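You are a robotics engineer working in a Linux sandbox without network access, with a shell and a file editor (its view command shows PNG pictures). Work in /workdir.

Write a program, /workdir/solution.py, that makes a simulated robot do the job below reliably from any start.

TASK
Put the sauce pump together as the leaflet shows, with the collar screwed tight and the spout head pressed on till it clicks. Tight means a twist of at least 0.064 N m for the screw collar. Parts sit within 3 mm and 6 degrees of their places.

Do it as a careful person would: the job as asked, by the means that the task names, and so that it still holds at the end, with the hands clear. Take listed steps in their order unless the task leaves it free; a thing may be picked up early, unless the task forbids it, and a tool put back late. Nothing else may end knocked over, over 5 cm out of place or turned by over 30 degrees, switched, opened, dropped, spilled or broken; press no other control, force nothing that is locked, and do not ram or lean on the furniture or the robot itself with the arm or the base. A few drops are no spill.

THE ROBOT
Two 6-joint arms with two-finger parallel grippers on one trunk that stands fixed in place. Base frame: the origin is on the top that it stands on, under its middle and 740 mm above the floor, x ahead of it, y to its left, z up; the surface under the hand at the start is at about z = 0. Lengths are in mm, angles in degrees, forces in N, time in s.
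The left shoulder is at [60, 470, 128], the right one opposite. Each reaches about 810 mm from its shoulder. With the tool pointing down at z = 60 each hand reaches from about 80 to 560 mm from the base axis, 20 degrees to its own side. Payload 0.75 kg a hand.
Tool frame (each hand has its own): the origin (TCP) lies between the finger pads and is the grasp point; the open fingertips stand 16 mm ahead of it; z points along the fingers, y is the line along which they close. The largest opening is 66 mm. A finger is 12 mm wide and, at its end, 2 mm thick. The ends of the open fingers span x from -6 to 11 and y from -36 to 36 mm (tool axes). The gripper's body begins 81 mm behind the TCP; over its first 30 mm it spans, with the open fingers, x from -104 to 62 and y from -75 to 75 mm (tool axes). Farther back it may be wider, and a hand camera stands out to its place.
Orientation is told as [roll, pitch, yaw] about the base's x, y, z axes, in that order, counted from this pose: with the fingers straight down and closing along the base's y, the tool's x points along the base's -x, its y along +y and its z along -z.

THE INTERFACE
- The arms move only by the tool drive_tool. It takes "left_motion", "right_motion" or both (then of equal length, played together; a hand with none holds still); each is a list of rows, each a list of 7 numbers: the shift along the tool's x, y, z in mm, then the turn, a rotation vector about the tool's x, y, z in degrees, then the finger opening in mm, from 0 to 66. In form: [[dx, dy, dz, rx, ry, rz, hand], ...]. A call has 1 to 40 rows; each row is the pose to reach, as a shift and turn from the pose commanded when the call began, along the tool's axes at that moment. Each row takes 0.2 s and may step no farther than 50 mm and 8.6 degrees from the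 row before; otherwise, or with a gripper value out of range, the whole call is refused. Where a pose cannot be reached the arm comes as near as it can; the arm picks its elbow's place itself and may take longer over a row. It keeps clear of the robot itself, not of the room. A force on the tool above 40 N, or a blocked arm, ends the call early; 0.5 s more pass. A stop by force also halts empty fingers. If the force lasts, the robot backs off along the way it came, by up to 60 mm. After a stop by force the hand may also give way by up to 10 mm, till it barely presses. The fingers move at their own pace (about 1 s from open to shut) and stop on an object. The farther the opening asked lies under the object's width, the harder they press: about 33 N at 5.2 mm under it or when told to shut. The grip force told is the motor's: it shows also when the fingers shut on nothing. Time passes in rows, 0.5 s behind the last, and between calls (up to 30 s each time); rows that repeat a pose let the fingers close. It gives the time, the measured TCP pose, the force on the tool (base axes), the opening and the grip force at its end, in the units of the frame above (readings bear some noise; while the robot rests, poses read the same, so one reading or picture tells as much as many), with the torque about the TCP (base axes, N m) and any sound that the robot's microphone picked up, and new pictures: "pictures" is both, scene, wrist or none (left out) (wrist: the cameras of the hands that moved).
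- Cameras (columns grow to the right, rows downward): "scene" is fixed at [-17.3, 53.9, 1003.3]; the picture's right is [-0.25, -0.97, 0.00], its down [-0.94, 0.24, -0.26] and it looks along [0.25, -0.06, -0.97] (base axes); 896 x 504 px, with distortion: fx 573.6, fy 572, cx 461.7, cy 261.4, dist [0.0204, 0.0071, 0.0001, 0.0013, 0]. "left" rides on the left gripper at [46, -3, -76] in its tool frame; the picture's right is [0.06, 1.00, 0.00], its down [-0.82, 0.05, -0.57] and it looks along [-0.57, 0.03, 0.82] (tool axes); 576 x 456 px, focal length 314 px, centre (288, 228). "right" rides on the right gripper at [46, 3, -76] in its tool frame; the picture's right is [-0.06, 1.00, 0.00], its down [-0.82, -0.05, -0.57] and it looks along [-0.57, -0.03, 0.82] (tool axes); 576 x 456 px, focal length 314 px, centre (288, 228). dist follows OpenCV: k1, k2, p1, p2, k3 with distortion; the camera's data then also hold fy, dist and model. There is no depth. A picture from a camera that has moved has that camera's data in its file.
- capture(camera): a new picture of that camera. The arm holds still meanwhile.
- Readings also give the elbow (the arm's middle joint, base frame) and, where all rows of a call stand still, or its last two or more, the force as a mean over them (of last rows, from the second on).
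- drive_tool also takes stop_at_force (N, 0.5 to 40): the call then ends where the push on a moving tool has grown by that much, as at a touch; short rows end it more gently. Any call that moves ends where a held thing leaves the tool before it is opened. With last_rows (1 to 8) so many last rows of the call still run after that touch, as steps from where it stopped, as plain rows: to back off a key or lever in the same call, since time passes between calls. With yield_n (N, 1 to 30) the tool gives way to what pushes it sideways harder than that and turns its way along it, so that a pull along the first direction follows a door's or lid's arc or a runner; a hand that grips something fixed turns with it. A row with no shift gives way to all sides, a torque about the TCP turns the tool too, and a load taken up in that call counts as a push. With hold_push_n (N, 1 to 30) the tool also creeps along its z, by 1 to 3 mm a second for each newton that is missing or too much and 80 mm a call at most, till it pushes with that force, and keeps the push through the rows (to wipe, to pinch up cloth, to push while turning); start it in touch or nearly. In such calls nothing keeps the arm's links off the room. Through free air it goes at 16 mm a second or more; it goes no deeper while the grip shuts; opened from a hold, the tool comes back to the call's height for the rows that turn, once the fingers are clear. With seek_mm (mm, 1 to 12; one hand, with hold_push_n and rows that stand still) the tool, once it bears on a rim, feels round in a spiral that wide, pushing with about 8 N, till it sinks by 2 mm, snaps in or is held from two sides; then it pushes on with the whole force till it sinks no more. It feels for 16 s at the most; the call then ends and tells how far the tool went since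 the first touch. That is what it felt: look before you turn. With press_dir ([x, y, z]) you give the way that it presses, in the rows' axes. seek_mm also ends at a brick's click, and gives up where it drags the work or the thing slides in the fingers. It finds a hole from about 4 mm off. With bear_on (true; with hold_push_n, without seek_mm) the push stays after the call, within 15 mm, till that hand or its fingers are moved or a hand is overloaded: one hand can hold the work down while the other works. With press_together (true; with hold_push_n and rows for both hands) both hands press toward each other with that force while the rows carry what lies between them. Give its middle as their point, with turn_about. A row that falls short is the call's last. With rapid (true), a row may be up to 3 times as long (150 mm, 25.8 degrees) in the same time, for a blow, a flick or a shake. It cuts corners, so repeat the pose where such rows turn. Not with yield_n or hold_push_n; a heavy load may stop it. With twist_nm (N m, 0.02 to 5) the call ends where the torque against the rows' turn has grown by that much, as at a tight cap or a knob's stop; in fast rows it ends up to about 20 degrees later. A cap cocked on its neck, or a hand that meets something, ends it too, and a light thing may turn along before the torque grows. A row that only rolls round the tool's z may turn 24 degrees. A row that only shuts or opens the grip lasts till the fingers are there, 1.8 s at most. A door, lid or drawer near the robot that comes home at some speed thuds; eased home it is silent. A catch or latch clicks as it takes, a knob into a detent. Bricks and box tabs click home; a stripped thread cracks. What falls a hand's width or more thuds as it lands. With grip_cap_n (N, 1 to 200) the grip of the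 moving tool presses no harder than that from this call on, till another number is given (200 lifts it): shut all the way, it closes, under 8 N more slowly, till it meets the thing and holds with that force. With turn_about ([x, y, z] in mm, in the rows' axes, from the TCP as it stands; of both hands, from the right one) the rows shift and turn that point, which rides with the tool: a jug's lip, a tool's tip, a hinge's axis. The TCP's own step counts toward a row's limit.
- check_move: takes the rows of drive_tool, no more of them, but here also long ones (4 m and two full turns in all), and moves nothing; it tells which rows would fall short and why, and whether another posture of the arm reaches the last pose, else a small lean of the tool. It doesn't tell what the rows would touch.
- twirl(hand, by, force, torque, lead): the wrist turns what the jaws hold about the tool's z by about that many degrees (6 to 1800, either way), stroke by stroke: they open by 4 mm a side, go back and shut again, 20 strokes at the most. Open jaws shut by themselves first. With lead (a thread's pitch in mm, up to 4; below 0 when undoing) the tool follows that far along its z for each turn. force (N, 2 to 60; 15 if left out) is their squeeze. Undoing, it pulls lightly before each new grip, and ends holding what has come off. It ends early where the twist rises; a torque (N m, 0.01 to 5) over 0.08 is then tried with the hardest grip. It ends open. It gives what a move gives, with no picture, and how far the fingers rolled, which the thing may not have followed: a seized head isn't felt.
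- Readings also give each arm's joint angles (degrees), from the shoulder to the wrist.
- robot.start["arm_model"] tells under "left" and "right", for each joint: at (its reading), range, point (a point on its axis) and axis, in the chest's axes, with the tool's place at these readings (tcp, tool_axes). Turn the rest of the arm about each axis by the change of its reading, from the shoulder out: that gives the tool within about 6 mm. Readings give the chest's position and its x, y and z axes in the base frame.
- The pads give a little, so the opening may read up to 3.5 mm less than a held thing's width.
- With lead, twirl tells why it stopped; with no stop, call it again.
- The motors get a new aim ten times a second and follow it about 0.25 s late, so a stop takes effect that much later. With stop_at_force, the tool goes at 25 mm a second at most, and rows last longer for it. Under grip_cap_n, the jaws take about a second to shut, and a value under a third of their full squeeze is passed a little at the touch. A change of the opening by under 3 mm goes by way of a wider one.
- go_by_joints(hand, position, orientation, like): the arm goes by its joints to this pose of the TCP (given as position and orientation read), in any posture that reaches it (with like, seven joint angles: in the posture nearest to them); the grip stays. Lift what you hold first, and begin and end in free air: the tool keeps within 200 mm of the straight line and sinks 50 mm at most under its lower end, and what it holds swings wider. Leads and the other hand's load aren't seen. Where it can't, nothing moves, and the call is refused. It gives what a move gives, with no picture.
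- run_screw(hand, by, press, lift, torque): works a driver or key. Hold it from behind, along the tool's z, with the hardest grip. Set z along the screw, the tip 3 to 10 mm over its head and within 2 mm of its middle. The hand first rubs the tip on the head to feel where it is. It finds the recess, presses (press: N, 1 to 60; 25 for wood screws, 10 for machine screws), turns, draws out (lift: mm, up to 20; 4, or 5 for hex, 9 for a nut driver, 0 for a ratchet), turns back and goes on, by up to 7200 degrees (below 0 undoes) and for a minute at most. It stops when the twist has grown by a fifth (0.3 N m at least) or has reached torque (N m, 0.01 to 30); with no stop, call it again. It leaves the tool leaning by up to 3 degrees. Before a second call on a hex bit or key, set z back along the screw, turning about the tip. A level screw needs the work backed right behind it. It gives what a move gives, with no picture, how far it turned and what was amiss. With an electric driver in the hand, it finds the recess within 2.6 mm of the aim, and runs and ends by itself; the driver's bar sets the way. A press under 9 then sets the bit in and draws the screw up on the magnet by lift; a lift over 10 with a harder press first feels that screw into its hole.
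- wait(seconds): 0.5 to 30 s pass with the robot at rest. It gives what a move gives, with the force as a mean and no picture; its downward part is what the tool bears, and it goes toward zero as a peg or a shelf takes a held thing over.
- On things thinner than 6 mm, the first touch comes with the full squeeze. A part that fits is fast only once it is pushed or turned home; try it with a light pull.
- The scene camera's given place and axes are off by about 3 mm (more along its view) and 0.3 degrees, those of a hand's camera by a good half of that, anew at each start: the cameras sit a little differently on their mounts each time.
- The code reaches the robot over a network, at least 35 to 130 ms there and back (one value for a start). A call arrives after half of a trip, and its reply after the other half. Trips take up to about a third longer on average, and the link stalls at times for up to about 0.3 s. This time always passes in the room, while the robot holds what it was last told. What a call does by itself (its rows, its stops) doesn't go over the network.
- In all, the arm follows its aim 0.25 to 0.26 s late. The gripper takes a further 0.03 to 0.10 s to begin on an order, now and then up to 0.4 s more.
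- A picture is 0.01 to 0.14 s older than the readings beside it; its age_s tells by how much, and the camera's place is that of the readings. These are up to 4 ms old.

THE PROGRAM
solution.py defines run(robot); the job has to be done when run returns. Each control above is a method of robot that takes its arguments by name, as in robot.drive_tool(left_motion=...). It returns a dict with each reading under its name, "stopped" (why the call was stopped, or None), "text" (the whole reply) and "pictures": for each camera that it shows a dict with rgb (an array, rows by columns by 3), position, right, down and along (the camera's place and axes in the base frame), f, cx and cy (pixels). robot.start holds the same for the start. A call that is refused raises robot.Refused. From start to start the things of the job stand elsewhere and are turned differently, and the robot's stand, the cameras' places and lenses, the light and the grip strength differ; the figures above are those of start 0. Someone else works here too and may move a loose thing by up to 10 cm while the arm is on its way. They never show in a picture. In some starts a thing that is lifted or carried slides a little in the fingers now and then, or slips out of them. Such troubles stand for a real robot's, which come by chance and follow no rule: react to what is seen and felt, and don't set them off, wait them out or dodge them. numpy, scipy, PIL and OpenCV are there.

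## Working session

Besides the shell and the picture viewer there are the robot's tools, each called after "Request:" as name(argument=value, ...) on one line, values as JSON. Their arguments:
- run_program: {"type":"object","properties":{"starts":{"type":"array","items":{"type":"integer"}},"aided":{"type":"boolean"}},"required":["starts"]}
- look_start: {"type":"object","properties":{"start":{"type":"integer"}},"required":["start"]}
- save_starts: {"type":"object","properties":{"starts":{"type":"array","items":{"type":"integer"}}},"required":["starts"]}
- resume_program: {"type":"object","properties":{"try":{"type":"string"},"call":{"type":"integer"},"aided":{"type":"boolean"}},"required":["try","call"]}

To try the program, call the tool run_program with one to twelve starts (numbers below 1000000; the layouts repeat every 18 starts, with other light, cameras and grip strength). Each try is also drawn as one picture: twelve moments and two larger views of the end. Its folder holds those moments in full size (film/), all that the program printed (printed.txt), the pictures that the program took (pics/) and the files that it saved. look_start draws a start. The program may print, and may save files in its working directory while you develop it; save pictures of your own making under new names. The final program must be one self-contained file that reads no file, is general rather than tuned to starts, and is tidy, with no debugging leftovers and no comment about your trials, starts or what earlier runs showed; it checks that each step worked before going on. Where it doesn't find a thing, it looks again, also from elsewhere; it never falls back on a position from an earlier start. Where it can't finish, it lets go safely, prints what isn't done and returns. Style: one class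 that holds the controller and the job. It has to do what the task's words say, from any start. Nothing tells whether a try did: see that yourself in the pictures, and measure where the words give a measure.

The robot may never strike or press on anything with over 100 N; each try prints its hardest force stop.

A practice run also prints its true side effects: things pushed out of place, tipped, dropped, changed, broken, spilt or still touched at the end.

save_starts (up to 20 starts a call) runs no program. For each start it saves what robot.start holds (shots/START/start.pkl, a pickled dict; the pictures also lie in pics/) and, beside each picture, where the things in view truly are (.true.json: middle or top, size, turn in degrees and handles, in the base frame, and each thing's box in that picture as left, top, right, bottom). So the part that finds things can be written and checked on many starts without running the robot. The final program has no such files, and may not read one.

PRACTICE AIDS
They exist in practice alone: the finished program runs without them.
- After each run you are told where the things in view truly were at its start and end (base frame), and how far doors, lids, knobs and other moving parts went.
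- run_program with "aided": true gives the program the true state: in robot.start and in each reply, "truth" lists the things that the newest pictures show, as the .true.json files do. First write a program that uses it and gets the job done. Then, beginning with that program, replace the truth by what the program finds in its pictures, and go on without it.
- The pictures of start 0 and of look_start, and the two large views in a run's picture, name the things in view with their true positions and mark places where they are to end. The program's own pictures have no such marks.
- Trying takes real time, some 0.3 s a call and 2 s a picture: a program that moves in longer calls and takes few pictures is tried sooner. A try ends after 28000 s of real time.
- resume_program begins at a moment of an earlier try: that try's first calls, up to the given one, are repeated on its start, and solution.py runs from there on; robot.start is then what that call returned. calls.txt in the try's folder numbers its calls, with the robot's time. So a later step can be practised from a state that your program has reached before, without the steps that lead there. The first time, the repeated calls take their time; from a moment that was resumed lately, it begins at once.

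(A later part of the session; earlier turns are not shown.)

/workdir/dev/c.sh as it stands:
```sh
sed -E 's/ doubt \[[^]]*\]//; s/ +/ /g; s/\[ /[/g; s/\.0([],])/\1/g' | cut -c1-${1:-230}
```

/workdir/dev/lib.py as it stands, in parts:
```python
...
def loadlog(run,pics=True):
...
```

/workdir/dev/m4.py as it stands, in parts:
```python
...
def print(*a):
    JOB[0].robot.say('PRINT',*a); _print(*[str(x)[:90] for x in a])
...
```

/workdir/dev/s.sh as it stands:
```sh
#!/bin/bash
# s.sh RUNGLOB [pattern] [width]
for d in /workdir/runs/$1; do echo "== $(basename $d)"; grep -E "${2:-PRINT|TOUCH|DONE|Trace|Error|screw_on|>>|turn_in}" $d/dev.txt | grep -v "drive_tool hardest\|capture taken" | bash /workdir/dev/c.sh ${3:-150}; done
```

```bash
cd /workdir && for s in 1 8 9 15 20; do bash dev/s.sh "030_start$s" 'PRINT|FORCED|meeting|Trace|scan|plan |measure' 190 | awk -v s=$s 'BEGIN{a[1]=200;b[1]=330;a[8]=480;b[8]=560;a[9]=600;b[9]=660;a[15]=100;b[15]=260;a[20]=290;b[20]=330} NR==1 || ($1>a[s] && $1<b[s])' | head -24; done
```

```text
== 030_start1
225 plan spring right 6.0 22 [60. -12. 146. 8. 35. -42.] [183. 100. 116.] t1.9
225 plan spring right 6.0 22 [60. -12. 146. 8. 35. -42.] [183. 100. 116.] t1.9
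228 measure spring by [-0. -0. -0. 0.3 0.4 0.6] m0.53 s87 at [167.2 -251.7 0.6] yaw-0 tilt0.0 spring:[171, -252, 18] z[0, 36] yaw-98.0 tilt0
231 measure spring by [0.1 0. 0. -0. 0.7 -0. ] m0.52 s87 at [167.1 -251. -0. ] yaw-0 tilt0.1 spring:[171, -252, 18] z[0, 36] yaw-98.0 tilt0
245 measure spring by [0.1 0. 0. 1.4 1.9 -1.2] m0.51 s87 at [168.6 -249.1 -1.2] yaw0 tilt0.1 spring:[172, -251, 18] z[0, 36] yaw-98.0 tilt0
249 FORCED spring [173. -210. 147.]
250 PRINT Setback: forced drop of the spring.
260 scan spring 3 t0 [157 -281 16] y0 t0 m0.33 s155 | [178 -190 19] y-0 t0 m0.25 s228 | spring:[161, -286, 12] z[-4, 27] yaw169.0 tilt90
264 scan spring 2 t1 [157 -285 8] y79 t93 m0.51 s133 | [161 -254 18] y-100 t90 m0.42 s140 | spring:[161, -286, 12] z[-4, 27] yaw169.0 tilt90
264 plan spring none t0.0
264 plan spring none t0.1
264 plan spring none t0.1
264 plan spring none t0.0
264 PRINT Setback: no way was found to take the spring.
272 scan spring 3 t0 [183 -199 20] y-0 t0 m0.30 s205 | [154 -287 20] y-0 t0 m0.31 s142 | spring:[161, -286, 12] z[-4, 27] yaw169.0 tilt90
276 scan spring 2 t1 [184 -181 16] y59 t95 m0.30 s159 | [168 -208 14] y70 t87 m0.32 s103 | spring:[161, -286, 12] z[-4, 27] yaw169.0 tilt90
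280 scan spring 2 t1 [158 -285 6] y79 t94 m0.38 s128 | [166 -255 15] y-109 t89 m0.34 s160 | spring:[161, -286, 12] z[-4, 27] yaw169.0 tilt90
280 plan spring none t0.0
280 plan spring none t0.1
280 plan spring none t0.1
280 plan spring none t0.0
280 PRINT Setback: no way was found to take the spring.
288 scan spring 3 t0 [183 -197 26] y-0 t0 m0.31 s206 | [175 -187 27] y-0 t0 m0.30 s176 | spring:[161, -286, 12] z[-4, 27] yaw169.0 tilt90
== 030_start8
489 scan collar 3 t0 [540 -153 16] y-0 t0 m0.40 s320 | [519 -96 7] y-180 t180 m0.21 s226 | collar:[540, -151, 18] z[-4, 39] yaw-89.0 tilt29
493 scan collar 2 t1 [539 -153 15] y-0 t0 m0.39 s221 | [541 -153 14] y180 t180 m0.39 s168 | collar:[540, -151, 18] z[-4, 39] yaw-89.0 tilt29
493 plan collar none t0.2
493 plan collar right 4.0 22 [29. 48. 55. 16. 71. -78.] [140. 0. 0.] t0.5
495 measure collar by [0. 0. -0. -0.7 4.2 0.6] m0.20 s115 at [538.1 -148.9 6.4] yaw-0 tilt0.0 collar:[540, -151, 18] z[-4, 39] yaw-89.0 tilt29
495 PRINT Setback: the collar wasn't where it had been.
503 scan collar 3 t0 [539 -152 9] y-180 t180 m0.25 s256 | [520 -96 4] y-180 t180 m0.18 s254 | collar:[540, -151, 18] z[-4, 39] yaw-89.0 tilt29
503 scan collar 3 t3 [520 -290 20] y179 t90 m0.30 s120 | [540 -278 19] y10 t92 m0.27 s223 | collar:[540, -151, 18] z[-4, 39] yaw-89.0 tilt29
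507 scan collar 2 t1 [521 -289 20] y-170 t91 m0.24 s168 | [548 -272 19] y-161 t91 m0.19 s176 | collar:[540, -151, 18] z[-4, 39] yaw-89.0 tilt29
511 scan collar 2 t1 [542 -288 15] y1 t94 m0.29 s208 | [541 -298 19] y-0 t94 m0.28 s210 | collar:[540, -151, 18] z[-4, 39] yaw-89.0 tilt29
515 scan collar 2 t0 [541 -153 19] y180 t180 m0.26 s175 | [540 -152 10] y-180 t180 m0.23 s172 | collar:[540, -151, 18] z[-4, 39] yaw-89.0 tilt29
555 scan collar 19 t4 [541 -154 10] y-0 t0 m0.25 s485 | [519 233 6] y180 t180 m0.21 s400 | collar:[540, -151, 18] z[-4, 39] yaw-89.0 tilt29
559 scan collar 2 t1 [539 -153 11] y-180 t180 m0.26 s173 | [541 -154 15] y0 t0 m0.24 s228 | collar:[540, -151, 18] z[-4, 39] yaw-89.0 tilt29
559 scan collar 19 t41 [542 -153 16] y171 t107 m0.32 s345 | [542 -153 17] y171 t107 m0.32 s345 | collar:[540, -151, 18] z[-4, 39] yaw-89.0 tilt29
== 030_start9
603 scan head 3 t2 [456 -358 14] y63 t0 m0.28 s332 | [521 -235 11] y-131 t0 m0.16 s207 | head:[472, -338, 23] z[-3, 50] yaw60.0 tilt90
607 scan head 2 t2 [456 -363 14] y68 t0 m0.25 s261 | [468 -368 15] y75 t75 m0.15 s264 | head:[472, -338, 23] z[-3, 50] yaw60.0 tilt90
607 scan head 3 t14 [456 -358 14] y63 t0 m0.28 s332 | [491 -317 16] y-143 t0 m0.22 s256 | head:[472, -338, 23] z[-3, 50] yaw60.0 tilt90
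611 scan head 2 t2 [457 -363 14] y68 t0 m0.25 s263 | [477 -365 21] y-90 t79 m0.21 s300 | head:[472, -338, 23] z[-3, 50] yaw60.0 tilt90
651 scan head 19 t12 [454 -358 20] y61 t0 m0.27 s406 | [462 -373 16] y75 t0 m0.16 s355 | head:[472, -338, 23] z[-3, 50] yaw60.0 tilt90
655 scan head 2 t3 [456 -364 15] y68 t0 m0.25 s262 | [469 -364 15] y80 t180 m0.16 s327 | head:[472, -338, 23] z[-3, 50] yaw60.0 tilt90
655 scan head 19 t173 [460 -361 17] y56 t82 m0.44 s391 | [465 -363 17] y57 t78 m0.29 s364 | head:[472, -338, 23] z[-3, 50] yaw60.0 tilt90
659 scan head 2 t1 [456 -362 15] y67 t0 m0.25 s264 | [469 -364 15] y78 t180 m0.15 s326 | head:[472, -338, 23] z[-3, 50] yaw60.0 tilt90
== 030_start15
131 plan barrel none t0.4
131 plan barrel right 5.6 22 [84. -16. 133. -4. 74. -21.] [320. 0. 0.] t1.1
134 measure barrel by [0. -0. -0. -0.5 0.5 -0.3] m0.59 s106 at [98.4 -278.6 -0.3] yaw-0 tilt0.1 barrel:[100, -274, 51] z[0, 102] yaw-62.0 tilt0
137 measure barrel by [0. 0. 0. 0.1 0.1 -0. ] m0.54 s106 at [98.6 -278.5 -0. ] yaw-0 tilt0.0 barrel:[100, -274, 51] z[0, 102] yaw-62.0 tilt0
140 measure barrel by [0. 0. 0. -0.1 0.1 -0.4] m0.56 s105 at [98.4 -278.4 -0.4] yaw-0 tilt0.0 barrel:[100, -274, 51] z[0, 102] yaw-62.0 tilt0
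142 >> drive_tool stopped in row 6 (right hand): the held thing left the tool; the commanded pose is now the measured one
142 PRINT Setback: stopped in row 6 (right hand): the held thing left the tool; the commanded pose is now the measured one.
152 scan barrel 3 t0 [101 -277 48] y-0 t0 m0.65 s331 | barrel:[103, -272, 51] z[0, 102] yaw-60.0 tilt0
152 plan barrel none t0.4
152 plan barrel right 5.6 22 [73. -16. 133. 6. 73. 24.] [320. 0. 0.] t1.1
154 measure barrel by [0. -0. 0. 0.3 0.3 -0.6] m0.65 s106 at [101.2 -277. -0.6] yaw-0 tilt0.0 barrel:[103, -272, 51] z[0, 102] yaw-60.0 tilt0
156 measure barrel by [0. -0. -0. 0.1 0. -0.2] m0.64 s106 at [101.3 -277. -0.2] yaw-0 tilt0.0 barrel:[103, -272, 51] z[0, 102] yaw-60.0 tilt0
160 measure barrel by [0. 0. 0. 0. 0.1 0. ] m0.56 s107 at [101.4 -276.8 0. ] yaw0 tilt0.0 barrel:[103, -272, 51] z[0, 102] yaw-60.0 tilt0
162 PRINT Setback: the fingers missed the barrel.
170 scan barrel 3 t0 [101 -277 48] y0 t0 m0.53 s329 | barrel:[103, -272, 51] z[0, 102] yaw-68.0 tilt0
170 plan barrel none t0.4
170 plan barrel right 5.6 22 [78. -15. 131. 1. 74. 2.] [320. 0. 0.] t1.2
172 measure barrel by [0. 0. -0. 0.3 0.3 -0.5] m0.62 s106 at [101.2 -276.6 -0.5] yaw-0 tilt0.0 barrel:[103, -272, 51] z[0, 102] yaw-68.0 tilt0
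174 measure barrel by [0. -0. 0. 0. 0.2 -0.4] m0.55 s105 at [101.2 -276.3 -0.4] yaw0 tilt0.0 barrel:[103, -272, 51] z[0, 102] yaw-68.0 tilt0
177 measure barrel by [0.1 -0. -0. -0.1 0.3 -0.4] m0.58 s105 at [101.1 -276. -0.4] yaw-0 tilt0.1 barrel:[103, -272, 51] z[0, 102] yaw-68.0 tilt0
181 FORCED barrel [147. -214. 126.]
182 PRINT Setback: forced drop of the barrel.
192 scan barrel 3 t0 [200 -38 50] y-0 t0 m0.16 s248 | barrel:[185, -297, 20] z[-15, 55] yaw30.0 tilt85
== 030_start20
292 measure plunger by [0. -0. 0. -0.1 -0.3 -0.1] m0.65 s110 at [-33.8 -135.1 -0.1] yaw0 tilt0.0 plunger:[-33, -139, 43] z[0, 86] yaw51.0 tilt0
298 measure plunger by [0. -0.1 0. 0. 0.1 -0.4] m0.62 s115 at [-33.7 -135. -0.4] yaw0 tilt0.1 plunger:[-33, -139, 43] z[0, 86] yaw51.0 tilt0
302 FORCED plunger [-13. -135. 146.]
303 PRINT Setback: forced drop of the plunger.
313 scan plunger 3 t0 [-27 -108 41] y-0 t0 m0.23 s234 | [209 11 130] y0 t0 m0.10 s319 | plunger:[-45, -84, 10] z[-9, 29] yaw30.0 tilt95
313 scan plunger 3 t3 [-46 -79 6] y-60 t95 m0.61 s277 | [-39 -91 9] y-60 t93 m0.41 s283 | plunger:[-45, -84, 10] z[-9, 29] yaw30.0 tilt95
313 plan plunger none t0.0
313 plan plunger none t0.1
313 plan plunger none t0.1
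313 plan plunger none t0.0
313 PRINT Setback: no way was found to take the plunger.
321 scan plunger 3 t1 [-184 -222 42] y0 t0 m0.24 s96 | [-201 -41 42] y0 t0 m0.22 s100 | plunger:[-45, -84, 10] z[-9, 29] yaw30.0 tilt95
321 scan plunger 3 t3 [-46 -79 8] y-60 t96 m0.51 s309 | [1 59 10] y177 t91 m0.36 s210 | plunger:[-45, -84, 10] z[-9, 29] yaw30.0 tilt95
326 scan plunger 2 t0 [-45 -80 9] y-60 t96 m0.47 s213 | plunger:[-45, -84, 10] z[-9, 29] yaw30.0 tilt95
326 plan plunger none t0.0
326 plan plunger none t0.1
326 plan plunger none t0.1
326 plan plunger none t0.0
326 PRINT Setback: no way was found to take the plunger.
```

View /workdir/runs/030_start7/film.png

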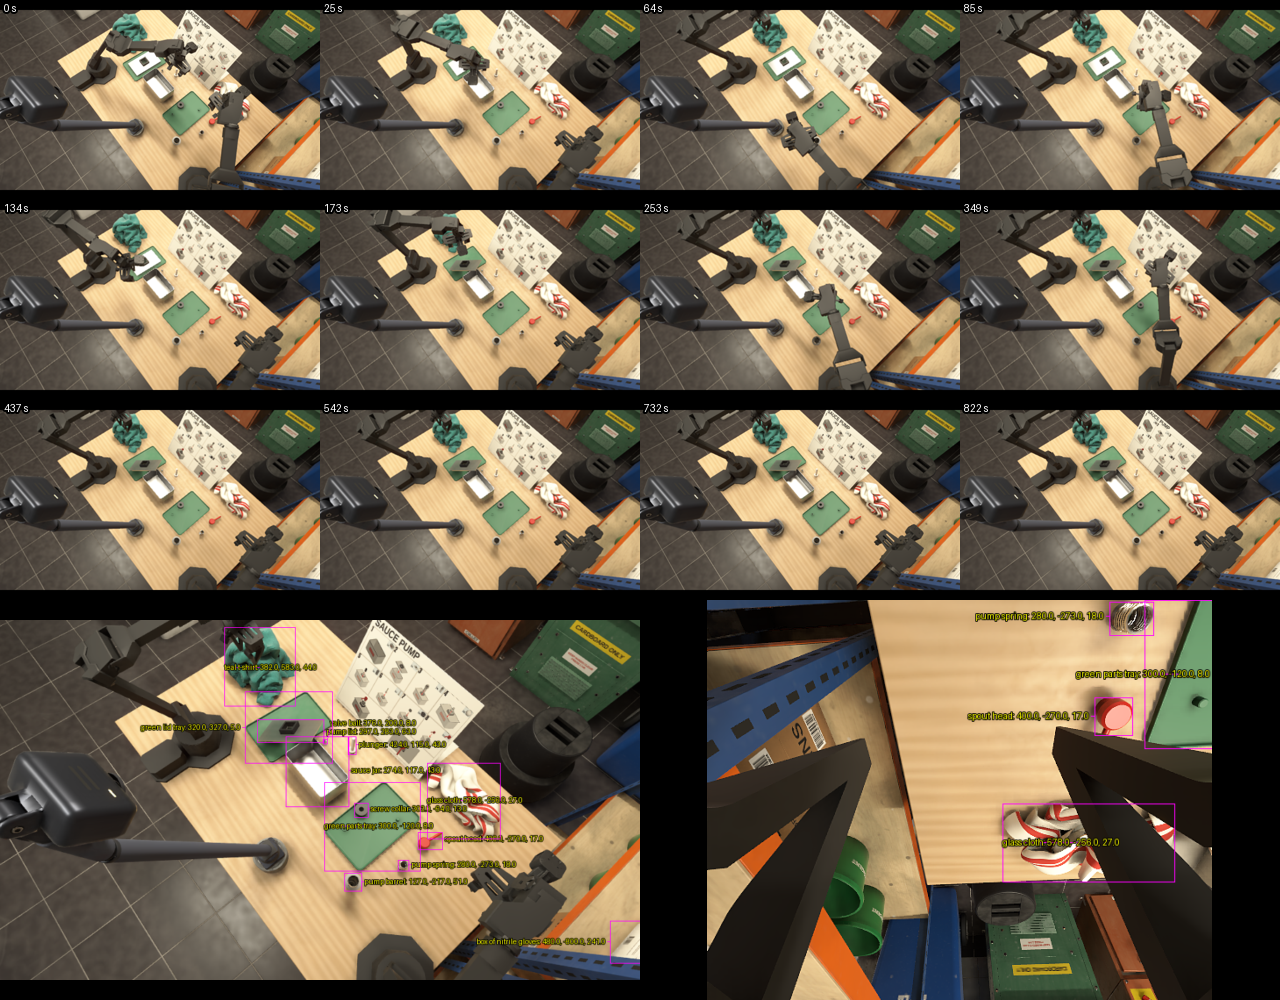

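```bash
cd /workdir && cat > dev/slips.py <<'E'
import sys,glob,pickle,os
exec(open('/workdir/dev/lib.py').read())
for d in sorted(glob.glob('/workdir/runs/0[123]*')):
    f=d+'/dev.txt'
    if not os.path.exists(f): continue
    T=open(f).read().split('\n')
    hits=[i for i,l in enumerate(T) if '>>' in l and 'left the tool' in l]
    if not hits: continue
    L=loadlog(os.path.basename(d),False)
    for i in hits:
        n=int(T[i].split()[0]); e=L[n]; h='left' if 'left hand' in T[i] else 'right'
        prev=[l for l in T[:i] if ' pinch ' in l or 'ease ' in l or 'stroke' in l][-1:]
        pn=int(prev[0].split()[0]) if prev else n
        print(os.path.basename(d),n,T[i].split('>>')[1][:40],'| z',e[h+'_position'][2],'from',L[pn][h+'_position'][2],'dt %.1f'%(e['time_s']-L[pn]['time_s']),'|',prev[0][:40] if prev else '')
E
python dev/slips.py 2>&1 | tail -30
```

```text
010_start0 79  drive_tool stopped in row 1 (right hand | z 157.4 from 157.4 dt 0.0 | 
027_start0 131  drive_tool stopped in row 10 (left hand | z 228.8 from 103.6 dt 12.3 | 125 pinch barrel gap 30.8
027_start11 106  drive_tool stopped in row 13 (right han | z 225.5 from 103.6 dt 5.8 | 103 pinch barrel gap 30.7
027_start11 628  drive_tool stopped in row 14 (right han | z 222.8 from 31.5 dt 5.9 | 625 pinch head gap 32.1
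029_start13 55  drive_tool stopped in row 6 (left hand) | z 68.6 from 35.2 dt 2.4 | 54 pinch lid gap 49.4
030_start13 542  drive_tool stopped in row 3 (left hand) | z 137.2 from 140.2 dt 32.2 | 525 stroke (1, 8) False xyz [-0.3 -1.4 2
030_start15 142  drive_tool stopped in row 6 (right hand | z 135.8 from 103.1 dt 2.2 | 141 pinch barrel gap 30.7
030_start15 233  drive_tool stopped in row 6 (left hand) | z 137.4 from 106.2 dt 2.2 | 232 pinch barrel gap 31.4
030_start5 79  drive_tool stopped in row 6 (left hand) | z 68.4 from 34.2 dt 2.2 | 78 pinch lid gap 49.4
030_start5 173  drive_tool stopped in row 16 (left hand | z 227.9 from 100.1 dt 6.8 | 170 pinch barrel gap 31.5
030_start8 127  drive_tool stopped in row 6 (left hand) | z 136.0 from 104.4 dt 2.1 | 126 pinch barrel gap 30.8
```

```bash
cd /workdir && bash dev/s.sh "030_start15" 'PRINT|FORCED|meeting|Trace|scan|plan |measure|check_hold|pinch|ease|>>' 190 | awk '$1>185' | head -40; bash dev/s.sh "030_start13" '.' 200 | awk '$1>440 && $1<612' | head -60
```

```text
== 030_start15
192 scan barrel 3 t0 [200 -38 50] y-0 t0 m0.16 s248 | barrel:[185, -297, 20] z[-15, 55] yaw30.0 tilt85
192 scan barrel 3 t4 [177 -308 20] y-60 t83 m0.36 s298 | [201 -34 20] y0 t85 m0.35 s189 | barrel:[185, -297, 20] z[-15, 55] yaw30.0 tilt85
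192 plan barrel none t0.0
192 plan barrel right 15.5 22 [-1. 12. 143. 42. 75. -143.] [320. 0. 0.] t0.1
194 measure barrel by [1.6 1. 0.5 7.5 5.8 -0.7] m0.58 s110 at [157.8 -259. 15.2] yaw-60 tilt84.7 barrel:[185, -297, 20] z[-15, 55] yaw30.0 tilt85
197 measure barrel by [-0.2 -0.2 -0.4 1.1 -0.2 -1.3] m0.57 s97 at [158.9 -259.2 14.8] yaw-60 tilt84.4 barrel:[185, -297, 20] z[-15, 55] yaw30.0 tilt85
200 measure barrel by [0. 0.1 0.2 -0.5 -0.1 -1. ] m0.55 s92 at [158.5 -259.3 14.9] yaw-60 tilt84.5 barrel:[185, -297, 20] z[-15, 55] yaw30.0 tilt85
201 pinch barrel gap 31.4
203 check_hold barrel by [-0.1 0.2 -0.1 0. 0.2 1.1] m0.54 s61 at [159.9 -257.7 46.1] yaw-55 tilt83.8 in [-36. 0.2 97.7] barrel:[186, -296, 51] z[16, 87] yaw31.0 tilt84
203 check_hold barrel by [0. 0.2 0. 0.1 0.2 0.7] m0.53 s61 at [160. -257.5 46.1] yaw-55 tilt83.8 in [-36. -0.1 97.9] barrel:[186, -296, 51] z[16, 87] yaw31.0 tilt84
208 check_hold barrel by [0. 0.4 0. 0.5 -0. 0.6] m0.64 s61 at [318.7 -0.7 12.7] yaw150 tilt0.3 in [-35.5 0.2 98.4] barrel:[320, 5, 61] z[9, 112] yaw-141.0 tilt1
215 ease barrel SET h3.0 off [2.2 0.9] [0.8 1.1] last [3.1 -1. ] Fz -1 0 -0 1 1 5 9
219 measure barrel by [0. 0. -0. 0.1 -2.9 2.1] m0.62 s106 at [318.6 0.3 2.1] yaw150 tilt0.0 barrel:[319, 7, 51] z[0, 102] yaw-141.0 tilt0
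224 measure barrel by [0. -0. -0. 0.8 2.8 0.8] m0.54 s332 at [319.4 3.1 0.8] yaw150 tilt0.0 barrel:[319, 7, 51] z[0, 102] yaw-141.0 tilt0
224 plan barrel left 0.4 22 [61. 38. 56. 0. 85. 38.] [181. 85. 24.] t0.3
226 measure barrel by [0. -0. -0. -0.3 0.5 1. ] m0.67 s121 at [319.1 3.6 1. ] yaw129 tilt0.0 barrel:[319, 7, 51] z[0, 102] yaw-141.0 tilt0
228 measure barrel by [-0. -0. 0. 0.1 -0.2 1.2] m0.65 s117 at [319.2 3.3 1.2] yaw129 tilt0.0 barrel:[319, 7, 51] z[0, 102] yaw-141.0 tilt0
231 measure barrel by [-0. 0. -0. 0. -0.1 1.3] m0.59 s108 at [319.2 3.2 1.3] yaw129 tilt0.0 barrel:[319, 7, 51] z[0, 102] yaw-141.0 tilt0
232 pinch barrel gap 31.4
233 >> drive_tool stopped in row 6 (left hand): the held thing left the tool; the commanded pose is now the measured one
233 PRINT Setback: stopped in row 6 (left hand): the held thing left the tool; the commanded pose is now the measured one.
236 PRINT Setback: the barrel wasn't held.
241 PRINT Not fitted: barrel, ball, spring, plunger, collar, head
478 ease collar HOME h6.3 off [-0.1 0. ] [0.4 0.5] last [-0.5 0.1] Fz 4 3 3 1 3 2 3 3 3 2 2 3 2 2 2 2 3 2 3 1 3 3 2 3 3 3 4 3 3 3 3 3 3 2 0 3 3 7 15
485 measure collar by [0. 0. 0. -0.4 -0.1 -0.1] m0.50 s95 at [243.7 95.2 119.7] yaw-126 tilt0.0 collar:[238, 98, 128] z[119, 136] yaw73.0 tilt0
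506 stroke (1, 8) False xyz [-0.8 -0.3 18.9] [-0.1 1.2 21.6] gap 41.4 M 0 4 5 4 4 4 5 6 3 5 3 1 2 6 4 1
525 stroke (1, 8) False xyz [-0.3 -1.4 22.9] [1.7 0.3 23.7] gap 40.7 M -3 4 6 1 2 1 0 -2 5 1 1 0 -1 3 3 2
542 >> drive_tool stopped in row 3 (left hand): the held thing left the tool; the commanded pose is now the measured one
542 PRINT Setback: stopped in row 3 (left hand): the held thing left the tool; the commanded pose is now the measured one.
549 sight_pump lid by [0.1 0.3 -6.1 -15.1 -9.2 -0.2] m0.61 s337 at [227.6 87.4 77.2] yaw-102 tilt0.2 lid:[221, 90, 92] z[77, 106] yaw-102.0 tilt0
549 sight_pump barrel by [-0.1 -0.2 0. -1.4 0.5 -0. ] m0.38 s122 at [227.3 86.7 24.2] yaw-102 tilt0.2 barrel:[221, 89, 75] z[24, 126] yaw167.0 tilt0
549 sight_pump plunger by [-0.2 0. -0. -1.2 0.3 0.1] m0.64 s115 at [227.8 86.8 88.3] yaw-42 tilt0.2 plunger:[221, 89, 131] z[88, 174] yaw36.0 tilt0
549 is_seated collar by [-1.2 -0.8 0. -0.6 -0.6 -0.9] m0.42 s207 at [226.6 86.4 113.4] yaw-132 tilt1.5 collar:[221, 89, 122] z[113, 130] yaw65.0 tilt0
553 measure collar by [0. 0. -0. 0.3 0.2 0.1] m0.52 s97 at [227. 86.6 113.4] yaw-132 tilt0.0 collar:[221, 89, 122] z[113, 130] yaw65.0 tilt0
559 stroke (1, 8) True xyz [-0.3 0.6 19.1] [0.8 1.3 19.2] gap 41.0 M 0 28
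561 screw_on True {'cocked': False}
565 sight_pump lid by [0. 0.2 -1.2 0.5 1. -0.1] m0.69 s326 at [228.1 88.5 77.1] yaw-103 tilt0.1 lid:[222, 91, 92] z[77, 106] yaw-103.0 tilt0
565 sight_pump barrel by [-0.1 0.1 0. 0.4 0.4 -0. ] m0.57 s105 at [227.9 88.4 24.1] yaw-103 tilt0.1 barrel:[222, 91, 75] z[24, 126] yaw164.0 tilt0
565 sight_pump plunger by [-0.1 0.1 -0. 0.2 0.4 0.1] m0.63 s112 at [228.8 88.5 88.2] yaw-43 tilt0.1 plunger:[223, 91, 131] z[88, 174] yaw32.0 tilt0
565 is_seated collar by [3. -0.6 -0. -0.3 0.1 -0.4] m0.44 s206 at [228.1 88.7 113.8] yaw-134 tilt3.0 collar:[222, 91, 122] z[113, 130] yaw62.0 tilt0
565 DONE collar:[222, 91, 122] z[113, 130] yaw62.0 tilt0 
565 CHECKPOINT collar
565 plan head none t0.0
565 plan head none t0.0
565 plan head right 21.5 22 [30. 25. 109. 19. 90. 17.] [256. -284. 33.] t1.1
568 measure head by [-0. 0. 0.1 0.6 0. 1. ] m0.55 s168 at [256.6 -283.8 34. ] yaw170 tilt180.0 head:[224, -275, 17] z[0, 33] yaw80.0 tilt180
570 measure head by [-0. 0. 0. -0.1 -0.1 1.3] m0.56 s167 at [256.4 -283.9 34.3] yaw170 tilt179.9 head:[224, -275, 17] z[0, 33] yaw80.0 tilt180
574 measure head by [-0. 0. 0. -0. 0.3 1.4] m0.54 s164 at [256.4 -283.6 34.5] yaw170 tilt179.9 head:[224, -275, 17] z[0, 33] yaw80.0 tilt180
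575 pinch head gap 24.3
577 check_hold head by [0.2 1. -0. 0.1 -0.1 -0.6] m0.65 s109 at [256.1 -279.5 64.6] yaw170 tilt179.0 in [7.4 -0.1 4. ] head:[223, -271, 46] z[29, 63] yaw80.0 tilt180
577 meeting (np.float64(9.873395109949666), array([300., 0., 300.]), array([63., -3., 103., 10., 13., -47.]), array([48., 3., 83., 42., 59., -46.])) t24.7
579 check_hold head by [-0.2 2.3 0.1 -0.7 0.3 0.7] m0.50 s110 at [298.6 0.2 297.3] yaw31 tilt77.1 in [8.2 0.3 4.7] head:[303, 29, 275] z[225, 325] yaw174.0 tilt77
579 check_hold head by [-0.2 2.3 0.1 -0.3 -0.2 0.9] m0.51 s110 at [298.7 0.8 297.4] yaw31 tilt77.1 in [7.8 0.2 5.3] head:[303, 29, 275] z[225, 325] yaw174.0 tilt77
583 hand_over head by [2.4 1.1 2.5 -3.8 1.6 4.1] m0.56 s104 at [297.2 5.6 295. ] yaw31 tilt76.4 in [4.4 1.9 8.8] head:[302, 29, 272] z[222, 322] yaw174.0 tilt77
585 hand_over head by [-0.2 0.1 -0.1 0.6 0.1 -0.3] m0.57 s193 at [297.2 5.1 294.3] yaw31 tilt76.6 in [5. 2. 8.5] head:[302, 29, 271] z[221, 321] yaw174.0 tilt77
597 check_hold head by [-0.5 0.1 0. 0. 0. 0.7] m0.63 s68 at [359.3 9.8 14.4] yaw-150 tilt0.8 in [-6.7 0. 30.6] head:[330, -1, 30] z[12, 48] yaw-60.0 tilt3
604 ease head SET h1.6 off [0.9 -1.6] [0.7 1.5] last [2.1 1.8] Fz 1 -0 1 2 1 3 7
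608 measure head by [0. -0. -0. -0.4 1.2 1.3] m0.68 s94 at [360.1 8.5 0.8] yaw-150 tilt0.0 head:[331, -3, 17] z[0, 33] yaw-60.0 tilt0
608 plan head left 0.5 22 [57. 44. 59. 3. 76. 40.] [229. 89. 166.] t0.2
610 measure head by [0. 0. -0. -1.6 -0.2 1.4] m0.67 s110 at [360.4 8.3 0.9] yaw-150 tilt0.0 head:[331, -3, 17] z[0, 33] yaw-60.0 tilt0
```

```bash
cd /workdir && cat dev/calls.py | head -20; python dev/calls.py 030_start13 524 545 | cut -c1-220; python dev/calls.py 030_start15 140 146 | cut -c1-220;  python dev/calls.py 030_start15 159 163 | cut -c1-220; python dev/calls.py 030_start15 231 241 | cut -c1-220
```

```text
import sys
exec(open('/workdir/dev/lib.py').read())
L=loadlog(sys.argv[1],False); a,b=int(sys.argv[2]),int(sys.argv[3])
for e in L[a:b+1]:
    if e['call']=='capture': continue
    h='left' if 'left_motion' in e['kw'] or e['kw'].get('hand')=='left' else 'right'
    m=e['kw'].get(h+'_motion')
    print(e['n'],h[0],len(m) if m else e['call'],np.array(m[-1]).round(1) if m else '',e[h+'_position'],np.array(e[h+'_joint angles'])[[0,1,3,4,5,6]],e[h+'_ft_force'],e[h+'_finger_gap'],e.get('heard') or '',e.get('stopped') or '')
524 l 5 [ 0.1  0.   0.6  0.  -0.  20.   0. ] [233.2, 94.0, 140.4] [  64.1   11.2   92.4    2.5   74.7 -129.8] [-0.8, 2.3, 0.8] 40.7  
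525 l 5 [-0.  -0.   0.7  0.  -0.1 20.1  0. ] [233.2, 93.9, 140.2] [  64.2   11.3   92.5    2.4   74.7 -149.6] [-1.4, 0.9, 1.5] 40.7  
526 l 1 [ 0.1 -0.   0.2 -0.  -0.   0.1 66. ] [233.2, 94.0, 140.1] [  64.2   11.3   92.4    2.3   74.7 -150. ] [-0.8, 3.5, -0.2] 65.7  
527 l 40 [ 0.   0.   0.  -0.  -0.  80.6 66. ] [233.6, 92.8, 139.2] [ 64.1  11.4  92.4   2.4  74.4 128.8] [-2.1, 2.1, 0.3] 65.7  
528 l 5 [  0.    0.    0.    0.    0.  -20.9  66. ] [234.4, 93.1, 139.0] [ 64.   11.4  92.5   2.4  74.4 149.6] [-1.0, 1.2, -0.7] 65.7  
529 l 1 [-0.   0.4 -0.  -0.1 -0.  -0.1  0. ] [234.3, 93.4, 138.9] [ 64.   11.4  92.4   2.4  74.5 150.1] [-1.1, 2.6, -0.8] 47.9  
530 l 5 [-0.  -0.   0.2  0.  -0.  20.3  0. ] [233.5, 93.5, 138.9] [ 64.1  11.4  92.5   2.6  74.6 129.8] [-1.7, 2.8, -0.1] 41.0  
531 l 5 [-0.1 -0.   0.2 -0.  -0.  19.9  0. ] [233.4, 93.5, 138.8] [ 64.1  11.5  92.5   2.6  74.6 110.2] [-1.9, 2.4, -0.4] 41.0  
532 l 5 [-0.1 -0.   0.   0.  -0.  20.1  0. ] [233.3, 93.6, 138.6] [64.1 11.5 92.5  2.6 74.6 89.7] [-0.3, -1.4, 2.0] 41.0  
533 l 5 [-0.1  0.   0.1  0.  -0.  19.9  0. ] [233.2, 93.6, 138.5] [64.1 11.5 92.5  2.6 74.6 70.3] [-3.0, 3.3, -0.8] 41.0  
534 l 5 [-0.1  0.   0.1  0.  -0.  20.1  0. ] [233.3, 93.3, 138.2] [64.1 11.5 92.5  2.6 74.6 50.1] [0.0, -1.1, 2.9] 41.0  
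535 l 5 [-0.   0.1  0.2 -0.  -0.  20.   0. ] [233.3, 93.4, 138.0] [64.1 11.5 92.5  2.6 74.6 30. ] [-1.4, 2.9, 0.3] 41.0  
536 l 5 [-0.   0.1  0.2 -0.  -0.  20.   0. ] [233.4, 93.5, 137.8] [64.  11.5 92.6  2.6 74.5  9.9] [1.3, -3.1, 3.9] 41.0  
537 l 5 [ 0.  -0.2  0.  -0.  -0.  20.   0. ] [233.3, 94.0, 137.6] [64.1 11.5 92.6  2.6 74.5 -9.6] [0.4, -1.2, 1.0] 41.0  
538 l 5 [-0.   0.1 -0.  -0.  -0.  20.1  0. ] [236.2, 95.7, 137.5] [ 63.7  11.5  92.6   2.3  74.6 -29.1] [-0.4, 2.0, 1.7] 40.7  
539 l 5 [-0.7 -0.9  0.   0.  -0.1 20.4  0. ] [238.4, 96.6, 137.6] [ 63.6  11.5  92.6   1.9  74.6 -50.1] [0.2, 4.4, 0.8] 38.8  
540 l 5 [-1.4 -1.   0.   0.1 -0.2 20.1  0. ] [240.9, 96.9, 137.4] [ 63.2  11.5  92.6   2.1  74.3 -70.2] [2.1, 1.3, 0.3] 36.1  
541 l 5 [-2.2 -1.   0.1  0.1 -0.1 20.2  0. ] [240.1, 95.6, 137.3] [ 63.3  11.5  92.6   2.2  74.1 -90.3] [3.0, 2.8, -0.7] 25.1  
542 l 5 [-2.1 -0.4  0.1  0.1 -0.1 20.1  0. ] [239.9, 95.5, 137.2] [ 63.3  11.5  92.6   2.3  74.1 -93.8] [0.3, -0.6, 0.7] 11.8  stopped in row 3 (left hand): the held thing left the tool; the commanded pose is now the mea
543 l 1 [ -5.6   2.8 -12.3  -1.8  -0.3   1.1  25.8] [237.5, 93.8, 141.3] [ 63.5  11.1  92.5   2.6  74.1 -94.1] [0.6, -1.5, -2.7] 25.5  
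544 l 5 [ -6.7   2.3 -40.7  -1.4  -0.6   0.9  25.8] [233.1, 91.1, 181.7] [ 64.    9.   87.5   3.   79.9 -94.3] [-0.1, -0.6, -3.3] 25.5  
545 l go_by_joints  [231.7, 93.5, 184.0] [ 64.    9.   87.1   3.   81.2 -94.3] [-2.8, 6.5, -2.6] 25.5  
140 r 1 [ 0.  0.  0.  0.  0.  0. 53.] [94.4, -262.8, 104.3] [ 84.3 -16.1 132.2  -4.1  73.7 -20.6] [-0.7, 0.1, 2.5] 53.0  
141 r 1 [0. 0. 0. 0. 0. 0. 0.] [94.6, -263.3, 103.1] [ 84.3 -16.1 132.4  -4.2  73.5 -20.6] [-1.1, 0.5, 4.4] 30.7  
142 r 6 [  4.2  -0.6 -39.1   0.7  -1.6  -0.2   0. ] [95.0, -263.3, 135.8] [ 84.4 -19.2 128.3  -4.3  80.1 -21.1] [-0.7, -0.8, -0.1] 0.0  stopped in row 6 (right hand): the held thing left the tool; the commanded pose is n
143 r 1 [-1.5  0.5 -3.6 -0.2 -0.5 -0.4  0. ] [93.6, -263.6, 136.5] [ 84.4 -19.2 128.2  -3.9  80.4 -21.7] [0.1, -2.1, -2.6] 0.0  
144 r 1 [ 0.  0.  0.  0.  0.  0. 39.] [93.6, -263.4, 136.7] [ 84.4 -19.2 128.2  -3.9  80.4 -21.6] [-0.4, -0.6, -1.9] 39.0  
145 r 5 [  0.2  -1.4 -35.7  -0.3  -0.9  -0.4  39. ] [93.8, -256.4, 170.1] [ 84.3 -19.9 122.1  -3.6  86.8 -22.6] [-0.6, 0.8, -4.2] 39.0  
146 r go_by_joints  [93.5, -259.1, 173.3] [ 84.3 -20.  121.6  -3.6  88.2 -22.6] [0.0, -2.5, -4.2] 39.0  
159 r 4 [ 1.2  1.  22.1 -0.2  0.1 -0.1 53. ] [102.4, -263.6, 101.9] [ 72.7 -16.  132.7   6.3  72.9  23.9] [0.5, -0.4, 3.0] 53.0  
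160 r 1 [ 0.  0.  0.  0.  0.  0. 53.] [102.3, -263.7, 101.7] [ 72.7 -16.  132.7   6.3  72.9  23.9] [0.7, 0.1, 3.2] 53.0  
161 r 1 [0. 0. 0. 0. 0. 0. 0.] [102.3, -263.5, 101.4] [ 72.8 -16.  132.8   6.3  72.8  24.1] [0.8, -0.8, 1.3] 43.5  
162 r 1 [ 0.  0.  0.  0.  0.  0. 53.] [101.7, -264.1, 100.4] [ 72.8 -16.  133.    6.4  72.6  24. ] [0.4, 2.7, 1.3] 52.6  
163 r 4 [  5.3   2.  -36.3  -1.1  -1.2  -0.1  53. ] [100.2, -263.5, 133.1] [ 73.  -19.3 129.    6.4  79.1  24.9] [-0.1, 0.4, -4.0] 52.6  
231 l 1 [ 0.  0.  0.  0.  0.  0. 53.] [320.7, 0.1, 106.4] [60.9 38.4 55.4  0.3 84.8 38.1] [0.3, -0.4, 1.8] 53.4  
232 l 1 [0. 0. 0. 0. 0. 0. 0.] [320.6, -0.1, 106.2] [60.9 38.4 55.4  0.3 84.8 38.1] [-4.0, 7.1, 2.5] 31.4  
233 l 6 [ -1.2  -3.8 -35.9   0.8  -0.1   0.5   0. ] [319.5, -0.9, 137.4] [60.9 38.6 49.2  0.7 91.  37.9] [-2.4, 3.3, -1.4] 0.0  stopped in row 6 (left hand): the held thing left the tool; the commanded pose is now the me
234 l 19 [-1.6 -1.3 -1.9  0.1 -0.9  9.   0. ] [321.4, -2.8, 130.2] [61.  39.6 48.8  0.1 90.7 29.2] [8.2, -14.1, 1.9] 0.0  
235 l 8 [ 0.2  1.3 22.2 -0.4  1.3 -0.4  0. ] [322.2, -2.5, 122.4] [60.9 38.9 51.5  0.3 88.  29.3] [-1.8, 3.3, 1.0] 0.0  
236 l 1 [0. 0. 0. 0. 0. 0. 0.] [322.1, -2.6, 122.3] [60.9 38.9 51.6  0.3 88.  29.3] [-0.9, 1.8, -0.2] 0.0  
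237 l 1 [0. 0. 0. 0. 0. 0. 0.] [322.0, -2.6, 122.1] [60.9 38.9 51.6  0.3 87.9 29.3] [-0.2, 1.9, 0.0] 0.0  
238 l 1 [ 0.  0.  0.  0.  0.  0. 39.] [321.8, -2.8, 121.8] [60.9 38.9 51.6  0.4 88.  29.3] [-3.2, 5.1, 0.0] 39.0  
239 l 5 [ -2.2  -0.5 -35.7   0.9  -0.4  -0.5  39. ] [322.6, -3.2, 155.0] [60.6 39.4 44.3  0.9 94.4 29.4] [-5.5, 10.2, -3.6] 39.0  
240 l go_by_joints  [321.9, -1.6, 155.1] [60.6 40.1 43.   0.9 96.1 29.4] [-6.5, 11.3, -3.0] 39.0  
241 l 19 [ 250.1  367.3 -122.4   -2.9   -2.7  -29.8   39. ] [297.3, 443.2, 261.5] [  6.8 -23.8 107.2  -0.5  94.5   5.4] [1.1, -0.7, -2.7] 39.0  
```

```bash
cd /workdir && cat > /tmp/m.py <<'E'
import sys
exec(open('/workdir/dev/lib.py').read())
L=loadlog('030_start13',False)
for e in L[529:543]+L[554:561]: print(e['n'],e['left_moment'],e['left_ft_force'],e['left_finger_gap'],e['left_grip_force'],e['left_joint angles'][6])
E
python /tmp/m.py; grep -h stroke runs/0{27,28,29,30}*/dev.txt | grep -v "Trace\|File" | cut -c1-170 | awk '{$5="";print}' | tail -70
```

```text
529 [-0.21, -0.03, 0.02] [-1.1, 2.6, -0.8] 47.9 0.1 150.1
530 [-0.22, -0.14, 0.01] [-1.7, 2.8, -0.1] 41.0 7.0 129.8
531 [-0.22, -0.04, 0.06] [-1.9, 2.4, -0.4] 41.0 7.7 110.2
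532 [0.18, -0.02, 0.0] [-0.3, -1.4, 2.0] 41.0 7.9 89.7
533 [-0.25, -0.01, 0.09] [-3.0, 3.3, -0.8] 41.0 7.1 70.3
534 [0.12, 0.05, 0.0] [0.0, -1.1, 2.9] 41.0 8.3 50.1
535 [-0.28, 0.03, 0.02] [-1.4, 2.9, 0.3] 41.0 7.6 30.0
536 [0.2, 0.05, 0.03] [1.3, -3.1, 3.9] 41.0 7.6 9.9
537 [0.15, -0.05, 0.1] [0.4, -1.2, 1.0] 41.0 7.7 -9.6
538 [-0.04, -0.02, 0.16] [-0.4, 2.0, 1.7] 40.7 6.6 -29.1
539 [-0.04, -0.1, 0.13] [0.2, 4.4, 0.8] 38.8 6.0 -50.1
540 [-0.21, -0.05, 0.08] [2.1, 1.3, 0.3] 36.1 8.0 -70.2
541 [-0.02, -0.13, 0.01] [3.0, 2.8, -0.7] 25.1 2.3 -90.3
542 [0.14, -0.01, -0.05] [0.3, -0.6, 0.7] 11.8 0.0 -93.8
554 [0.08, 0.0, -0.02] [-0.1, 0.3, 2.3] 65.7 0.0 -1.5
555 [0.17, 0.0, -0.01] [0.0, -1.1, 3.0] 65.7 0.0 -1.7
556 [0.23, 0.0, 0.01] [0.4, -1.9, 1.6] 65.7 0.0 -1.7
557 [-0.05, -0.03, 0.0] [-0.5, 0.6, 0.9] 65.7 0.1 150.0
558 [0.06, -0.01, 0.0] [-1.0, 0.8, -0.4] 50.5 0.0 150.0
559 [-0.22, -0.13, 0.28] [-1.7, 3.6, 0.1] 41.0 8.1 131.5
560 [-0.17, -0.02, 0.05] [-1.2, 5.4, -0.4] 66.1 0.0 129.8
441 stroke (1, 8)  xyz [-0.7 -0.8 19.3] [-0.1 0.4 20.9] gap 40.8 M -2 4 1 4 -1 5 9 2 -1 3 2 3 1 4 4 -1
460 stroke (1, 8)  xyz [-0.7 -0.8 23.1] [ 2.1 1.8 24.3] gap 40.8 M 1 1 0 1 5 7 0 5 2 0 4 2 0 4 0 0
472 stroke (1, 8)  xyz [-0.6 -0.5 21.7] [ 1.3 2.1 22.2] gap 40.6 M -2 -1 4 -1 6 3 4 11 27
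574 stroke (1, 8)  xyz [-1.1 -0.5 19.1] [ 0.4 0.5 20.7] gap 40.3 M -1 -3 4 5 4 8 2 6 3 5 4 7 2 4 3 4
593 stroke (1, 8)  xyz [-0.5 -0.4 21.8] [ 0.7 0.8 23.3] gap 40.5 M 0 3 11 3 -1 1 8 4 7 0 5 5 2 4 1 3
606 stroke (1, 8)  xyz [-0.9 -0.7 21.4] [ 2.2 0.4 21.9] gap 41.6 M 3 2 7 3 7 5 4 11 16 23
477 stroke (1, 8)  xyz [-0.8 -0.4 20. ] [-0.2 0.9 22. ] gap 40.7 M -5 1 5 1 7 5 1 -1 3 2 5 7 5 4 6 4
496 stroke (1, 8)  xyz [-0.1 -0.8 22.2] [ 1.9 0.4 22.7] gap 41.3 M 1 1 2 2 2 4 2 3 -1 5 4 6 2 3 1 7
508 stroke (1, 8)  xyz [-0.6 -0.2 21.6] [-0.1 0.4 22. ] gap 41.1 M -2 0 3 2 0 4 5 15 34
629 stroke (1, 8)  xyz [-1.1 -0. 18.9] [ 0.4 0.5 21.3] gap 41.4 M -4 2 3 5 3 0 3 -1 1 5 1 2 3 3 1 2
648 stroke (1, 8)  xyz [-0.4 -0.5 24.1] [ 2. 0.1 24.7] gap 41.8 M 2 3 9 5 7 1 2 6 4 5 -1 -3 2 4 1 2
661 stroke (1, 8)  xyz [-1.2 0.1 17.1] [ 1.2 1. 19.2] gap 40.8 M -3 3 1 1 1 1 5 14 13 23
693 stroke (1, 8)  xyz [-0.8 -0.4 18.3] [-0.2 0.5 21. ] gap 40.3 M -4 3 -1 3 3 6 3 3 2 3 2 -2 4 -3 7 7
712 stroke (1, 8)  xyz [-0.3 -0.7 23.3] [ 0.7 0.8 23.7] gap 41.3 M -4 1 5 5 1 1 6 3 1 2 3 2 2 2 4 2
724 stroke (1, 8)  xyz [-0.1 -0.6 20.5] [ 0.2 -0.2 21.2] gap 41.5 M 3 2 7 1 4 1 8 15 21
717 stroke (1, 8)  xyz [-0.6 -0.3 20.4] [ 0.3 0.5 21.3] gap 40.7 M -4 4 5 7 1 6 1 8 5 2 3 2 6 3 0 -1
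736 stroke (1, 8)  xyz [-0.7 -0.9 22.7] [ 1. 0.6 23.2] gap 40.8 M -1 6 5 10 5 4 7 4 3 8 -1 5 6 5 8 -2
749 stroke (1, 8)  xyz [-0.7 0.1 20.2] [-0.1 0.5 20.7] gap 41.2 M -5 1 -2 6 6 3 6 3 15 20
661 stroke (1, 8)  xyz [-0.7 -0.8 19.4] [ 0.1 0.4 21.1] gap 40.3 M -2 5 0 2 2 4 4 0 1 3 7 0 2 -2 3 0
680 stroke (1, 8)  xyz [-0.8 -1.4 23.2] [ 1.1 0.1 23.9] gap 41.9 M -1 2 -1 3 -1 4 4 2 3 6 1 2 -1 1 3 0
693 stroke (1, 8)  xyz [-1.2 -0.9 20.2] [ 0.6 1.8 20.8] gap 41.5 M -4 -1 5 0 -1 9 5 10 13 18
511 stroke (1, 8)  xyz [-1.4 -0.8 20.5] [ 0.5 0.3 25.2] gap 40.9 M -3 2 3 2 1 0 3 1 2 6 3 3 3 1 4 2
530 stroke (1, 8)  xyz [-0.6 -0.7 22.1] [ 1.8 -0.1 23.9] gap 41.6 M -3 0 3 6 3 2 0 0 0 5 0 3 6 1 2 1
542 stroke (1, 8)  xyz [-0.9 -1.2 18.8] [ 3.3 1.2 21.7] gap 41.6 M -3 1 4 3 -2 2 7 15 25
462 stroke (1, 8)  xyz [-0.1 -0.1 19.6] [ 0.9 0.6 21.6] gap 41.5 M -1 2 5 5 10 9 5 9 0 -1 6 2 1 1 -2 0
481 stroke (1, 8)  xyz [-2.4 -1. 22.8] [ 1.8 0.6 23.5] gap 41.5 M 2 3 2 6 5 3 6 5 3 5 -1 6 2 4 2 3
493 stroke (1, 8)  xyz [-2.7 -0.7 20.7] [ 1.2 1.2 21.1] gap 41.0 M -3 4 4 2 3 5 5 17 29
493 stroke (1, 8)  xyz [-0.5 -0.2 18.7] [ 0.3 1. 21. ] gap 41.3 M -5 2 3 5 2 2 2 1 2 -1 -2 0 5 2 2 1
512 stroke (1, 8)  xyz [ 0.1 -0.6 22.7] [ 1.2 0.8 23.5] gap 41.3 M 1 1 0 2 4 8 4 2 2 3 4 1 1 2 6 -2
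523 stroke (1, 8)  xyz [-1.8 -2. 21.1] [ 0.1 0.6 21.6] gap 40.3 M 0 1 -1 0 1 -2 12 28
697 stroke (1, 8)  xyz [-1.2 -0.7 20.7] [ 0.1 0.4 21.1] gap 41.5 M 3 0 -2 -2 -1 1 5 5 4 7 4 4 3 4 5 3
716 stroke (1, 8)  xyz [-0.8 -0.5 21.4] [ 0.4 0.7 22.8] gap 41.5 M -2 4 4 3 6 0 3 4 5 0 3 2 6 6 0 2
728 stroke (1, 8)  xyz [-0.8 -0.8 22.1] [ 1.5 1.4 22.4] gap 41.5 M -4 3 1 8 5 1 1 9 23
427 stroke (1, 8)  xyz [-0.7 -0.4 19.9] [ 0.8 0.9 21.7] gap 41.4 M -2 4 2 1 3 6 4 2 0 4 4 2 1 -1 3 3
446 stroke (1, 8)  xyz [-0.8 -0.6 21.9] [ 1.3 1. 23.2] gap 41.6 M -5 6 3 5 2 3 0 1 2 5 3 3 3 3 7 5
458 stroke (1, 8)  xyz [-1.2 -2.3 21.4] [ 1.5 1.8 23.3] gap 40.5 M 3 1 0 5 4 5 5 14 19
531 stroke (1, 8)  xyz [-0.5 -0.9 19.9] [ 0. 1.1 21.9] gap 41.4 M -2 2 3 5 7 3 -1 6 7 5 -2 5 3 -1 3 2
550 stroke (1, 8)  xyz [-0.2 -0.4 21.7] [ 0.7 0.2 22.9] gap 41.4 M 1 2 1 4 4 5 3 4 5 0 2 7 2 5 5 3
562 stroke (1, 8)  xyz [-1.2 -0.8 22.1] [ 0.3 1.1 22.5] gap 41.0 M -4 1 1 3 2 0 2 13 25
533 stroke (1, 8)  xyz [-1. -1.1 18.8] [-0.1 1.7 21.9] gap 40.6 M 3 4 8 4 5 -2 6 4 3 4 2 0 0 0 3 3
552 stroke (1, 8)  xyz [-0.4 -1.4 22.8] [ 1.4 0.5 23.4] gap 41.0 M -3 2 2 5 5 6 4 3 0 2 -1 2 5 1 -4 1
564 stroke (1, 8)  xyz [-0.4 -0.2 19.4] [ 0.6 1.6 21.2] gap 41.0 M -1 2 6 5 1 0 4 7 28
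506 stroke (1, 8)  xyz [-0.8 -0.3 18.9] [-0.1 1.2 21.6] gap 41.4 M 0 4 5 4 4 4 5 6 3 5 3 1 2 6 4 1
525 stroke (1, 8)  xyz [-0.3 -1.4 22.9] [ 1.7 0.3 23.7] gap 40.7 M -3 4 6 1 2 1 0 -2 5 1 1 0 -1 3 3 2
559 stroke (1, 8)  xyz [-0.3 0.6 19.1] [ 0.8 1.3 19.2] gap 41.0 M 0 28
521 stroke (1, 8)  xyz [-0.6 -0.5 19.2] [ 0.7 0. 21.4] gap 41.4 M 2 3 2 5 1 6 2 2 4 5 3 2 1 5 -4 -1
540 stroke (1, 8)  xyz [-0.9 -1.4 23.3] [ 1.5 0.5 25.9] gap 41.0 M 0 7 4 9 0 4 5 3 1 0 2 0 3 0 0 3
551 stroke (1, 8)  xyz [-0.4 0. 20.5] [ 1.2 0.6 20.8] gap 40.3 M 1 0 1 5 0 4 12 21
546 stroke (1, 8)  xyz [-0.7 -0.3 19.1] [ 0.3 0.9 21.7] gap 40.2 M -3 3 3 2 0 2 2 3 5 4 10 -1 0 7 3 5
565 stroke (1, 8)  xyz [-0.9 -1.3 23.3] [ 1.3 0.9 24.2] gap 40.9 M -2 0 7 6 6 4 9 4 7 9 6 8 6 2 3 7
577 stroke (1, 8)  xyz [-2.3 -1. 17.5] [ 1. 2.5 19.2] gap 40.9 M -4 -1 0 1 5 3 8 15 18
525 stroke (1, 8)  xyz [-1.1 -0.6 19.8] [-0.2 0.5 21.4] gap 41.2 M -1 3 0 4 4 4 0 1 8 3 2 6 1 3 2 5
544 stroke (1, 8)  xyz [-0.9 -0.7 22. ] [ 0.9 0.3 22.9] gap 40.8 M 1 0 5 8 2 1 4 0 6 5 6 1 0 -3 5 4
555 stroke (1, 8)  xyz [ 0.5 -0.6 22.1] [ 1.6 1.2 22.4] gap 40.8 M 1 3 5 2 0 2 11 26
476 stroke (1, 8)  xyz [-1.2 -0.8 23.3] [-0.1 0.2 25.3] gap 40.9 M -2 -1 3 -3 4 3 3 3 3 1 4 1 1 1 3 2
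495 stroke (1, 8)  xyz [-0.8 -0.7 21.3] [ 2.3 1.3 23.5] gap 41.2 M -5 4 3 7 5 7 3 1 2 6 1 0 4 5 1 2
506 stroke (1, 8)  xyz [-0.9 -0.4 20.5] [ 2.1 1.9 21. ] gap 41.2 M -4 1 2 -1 7 7 13 22
```

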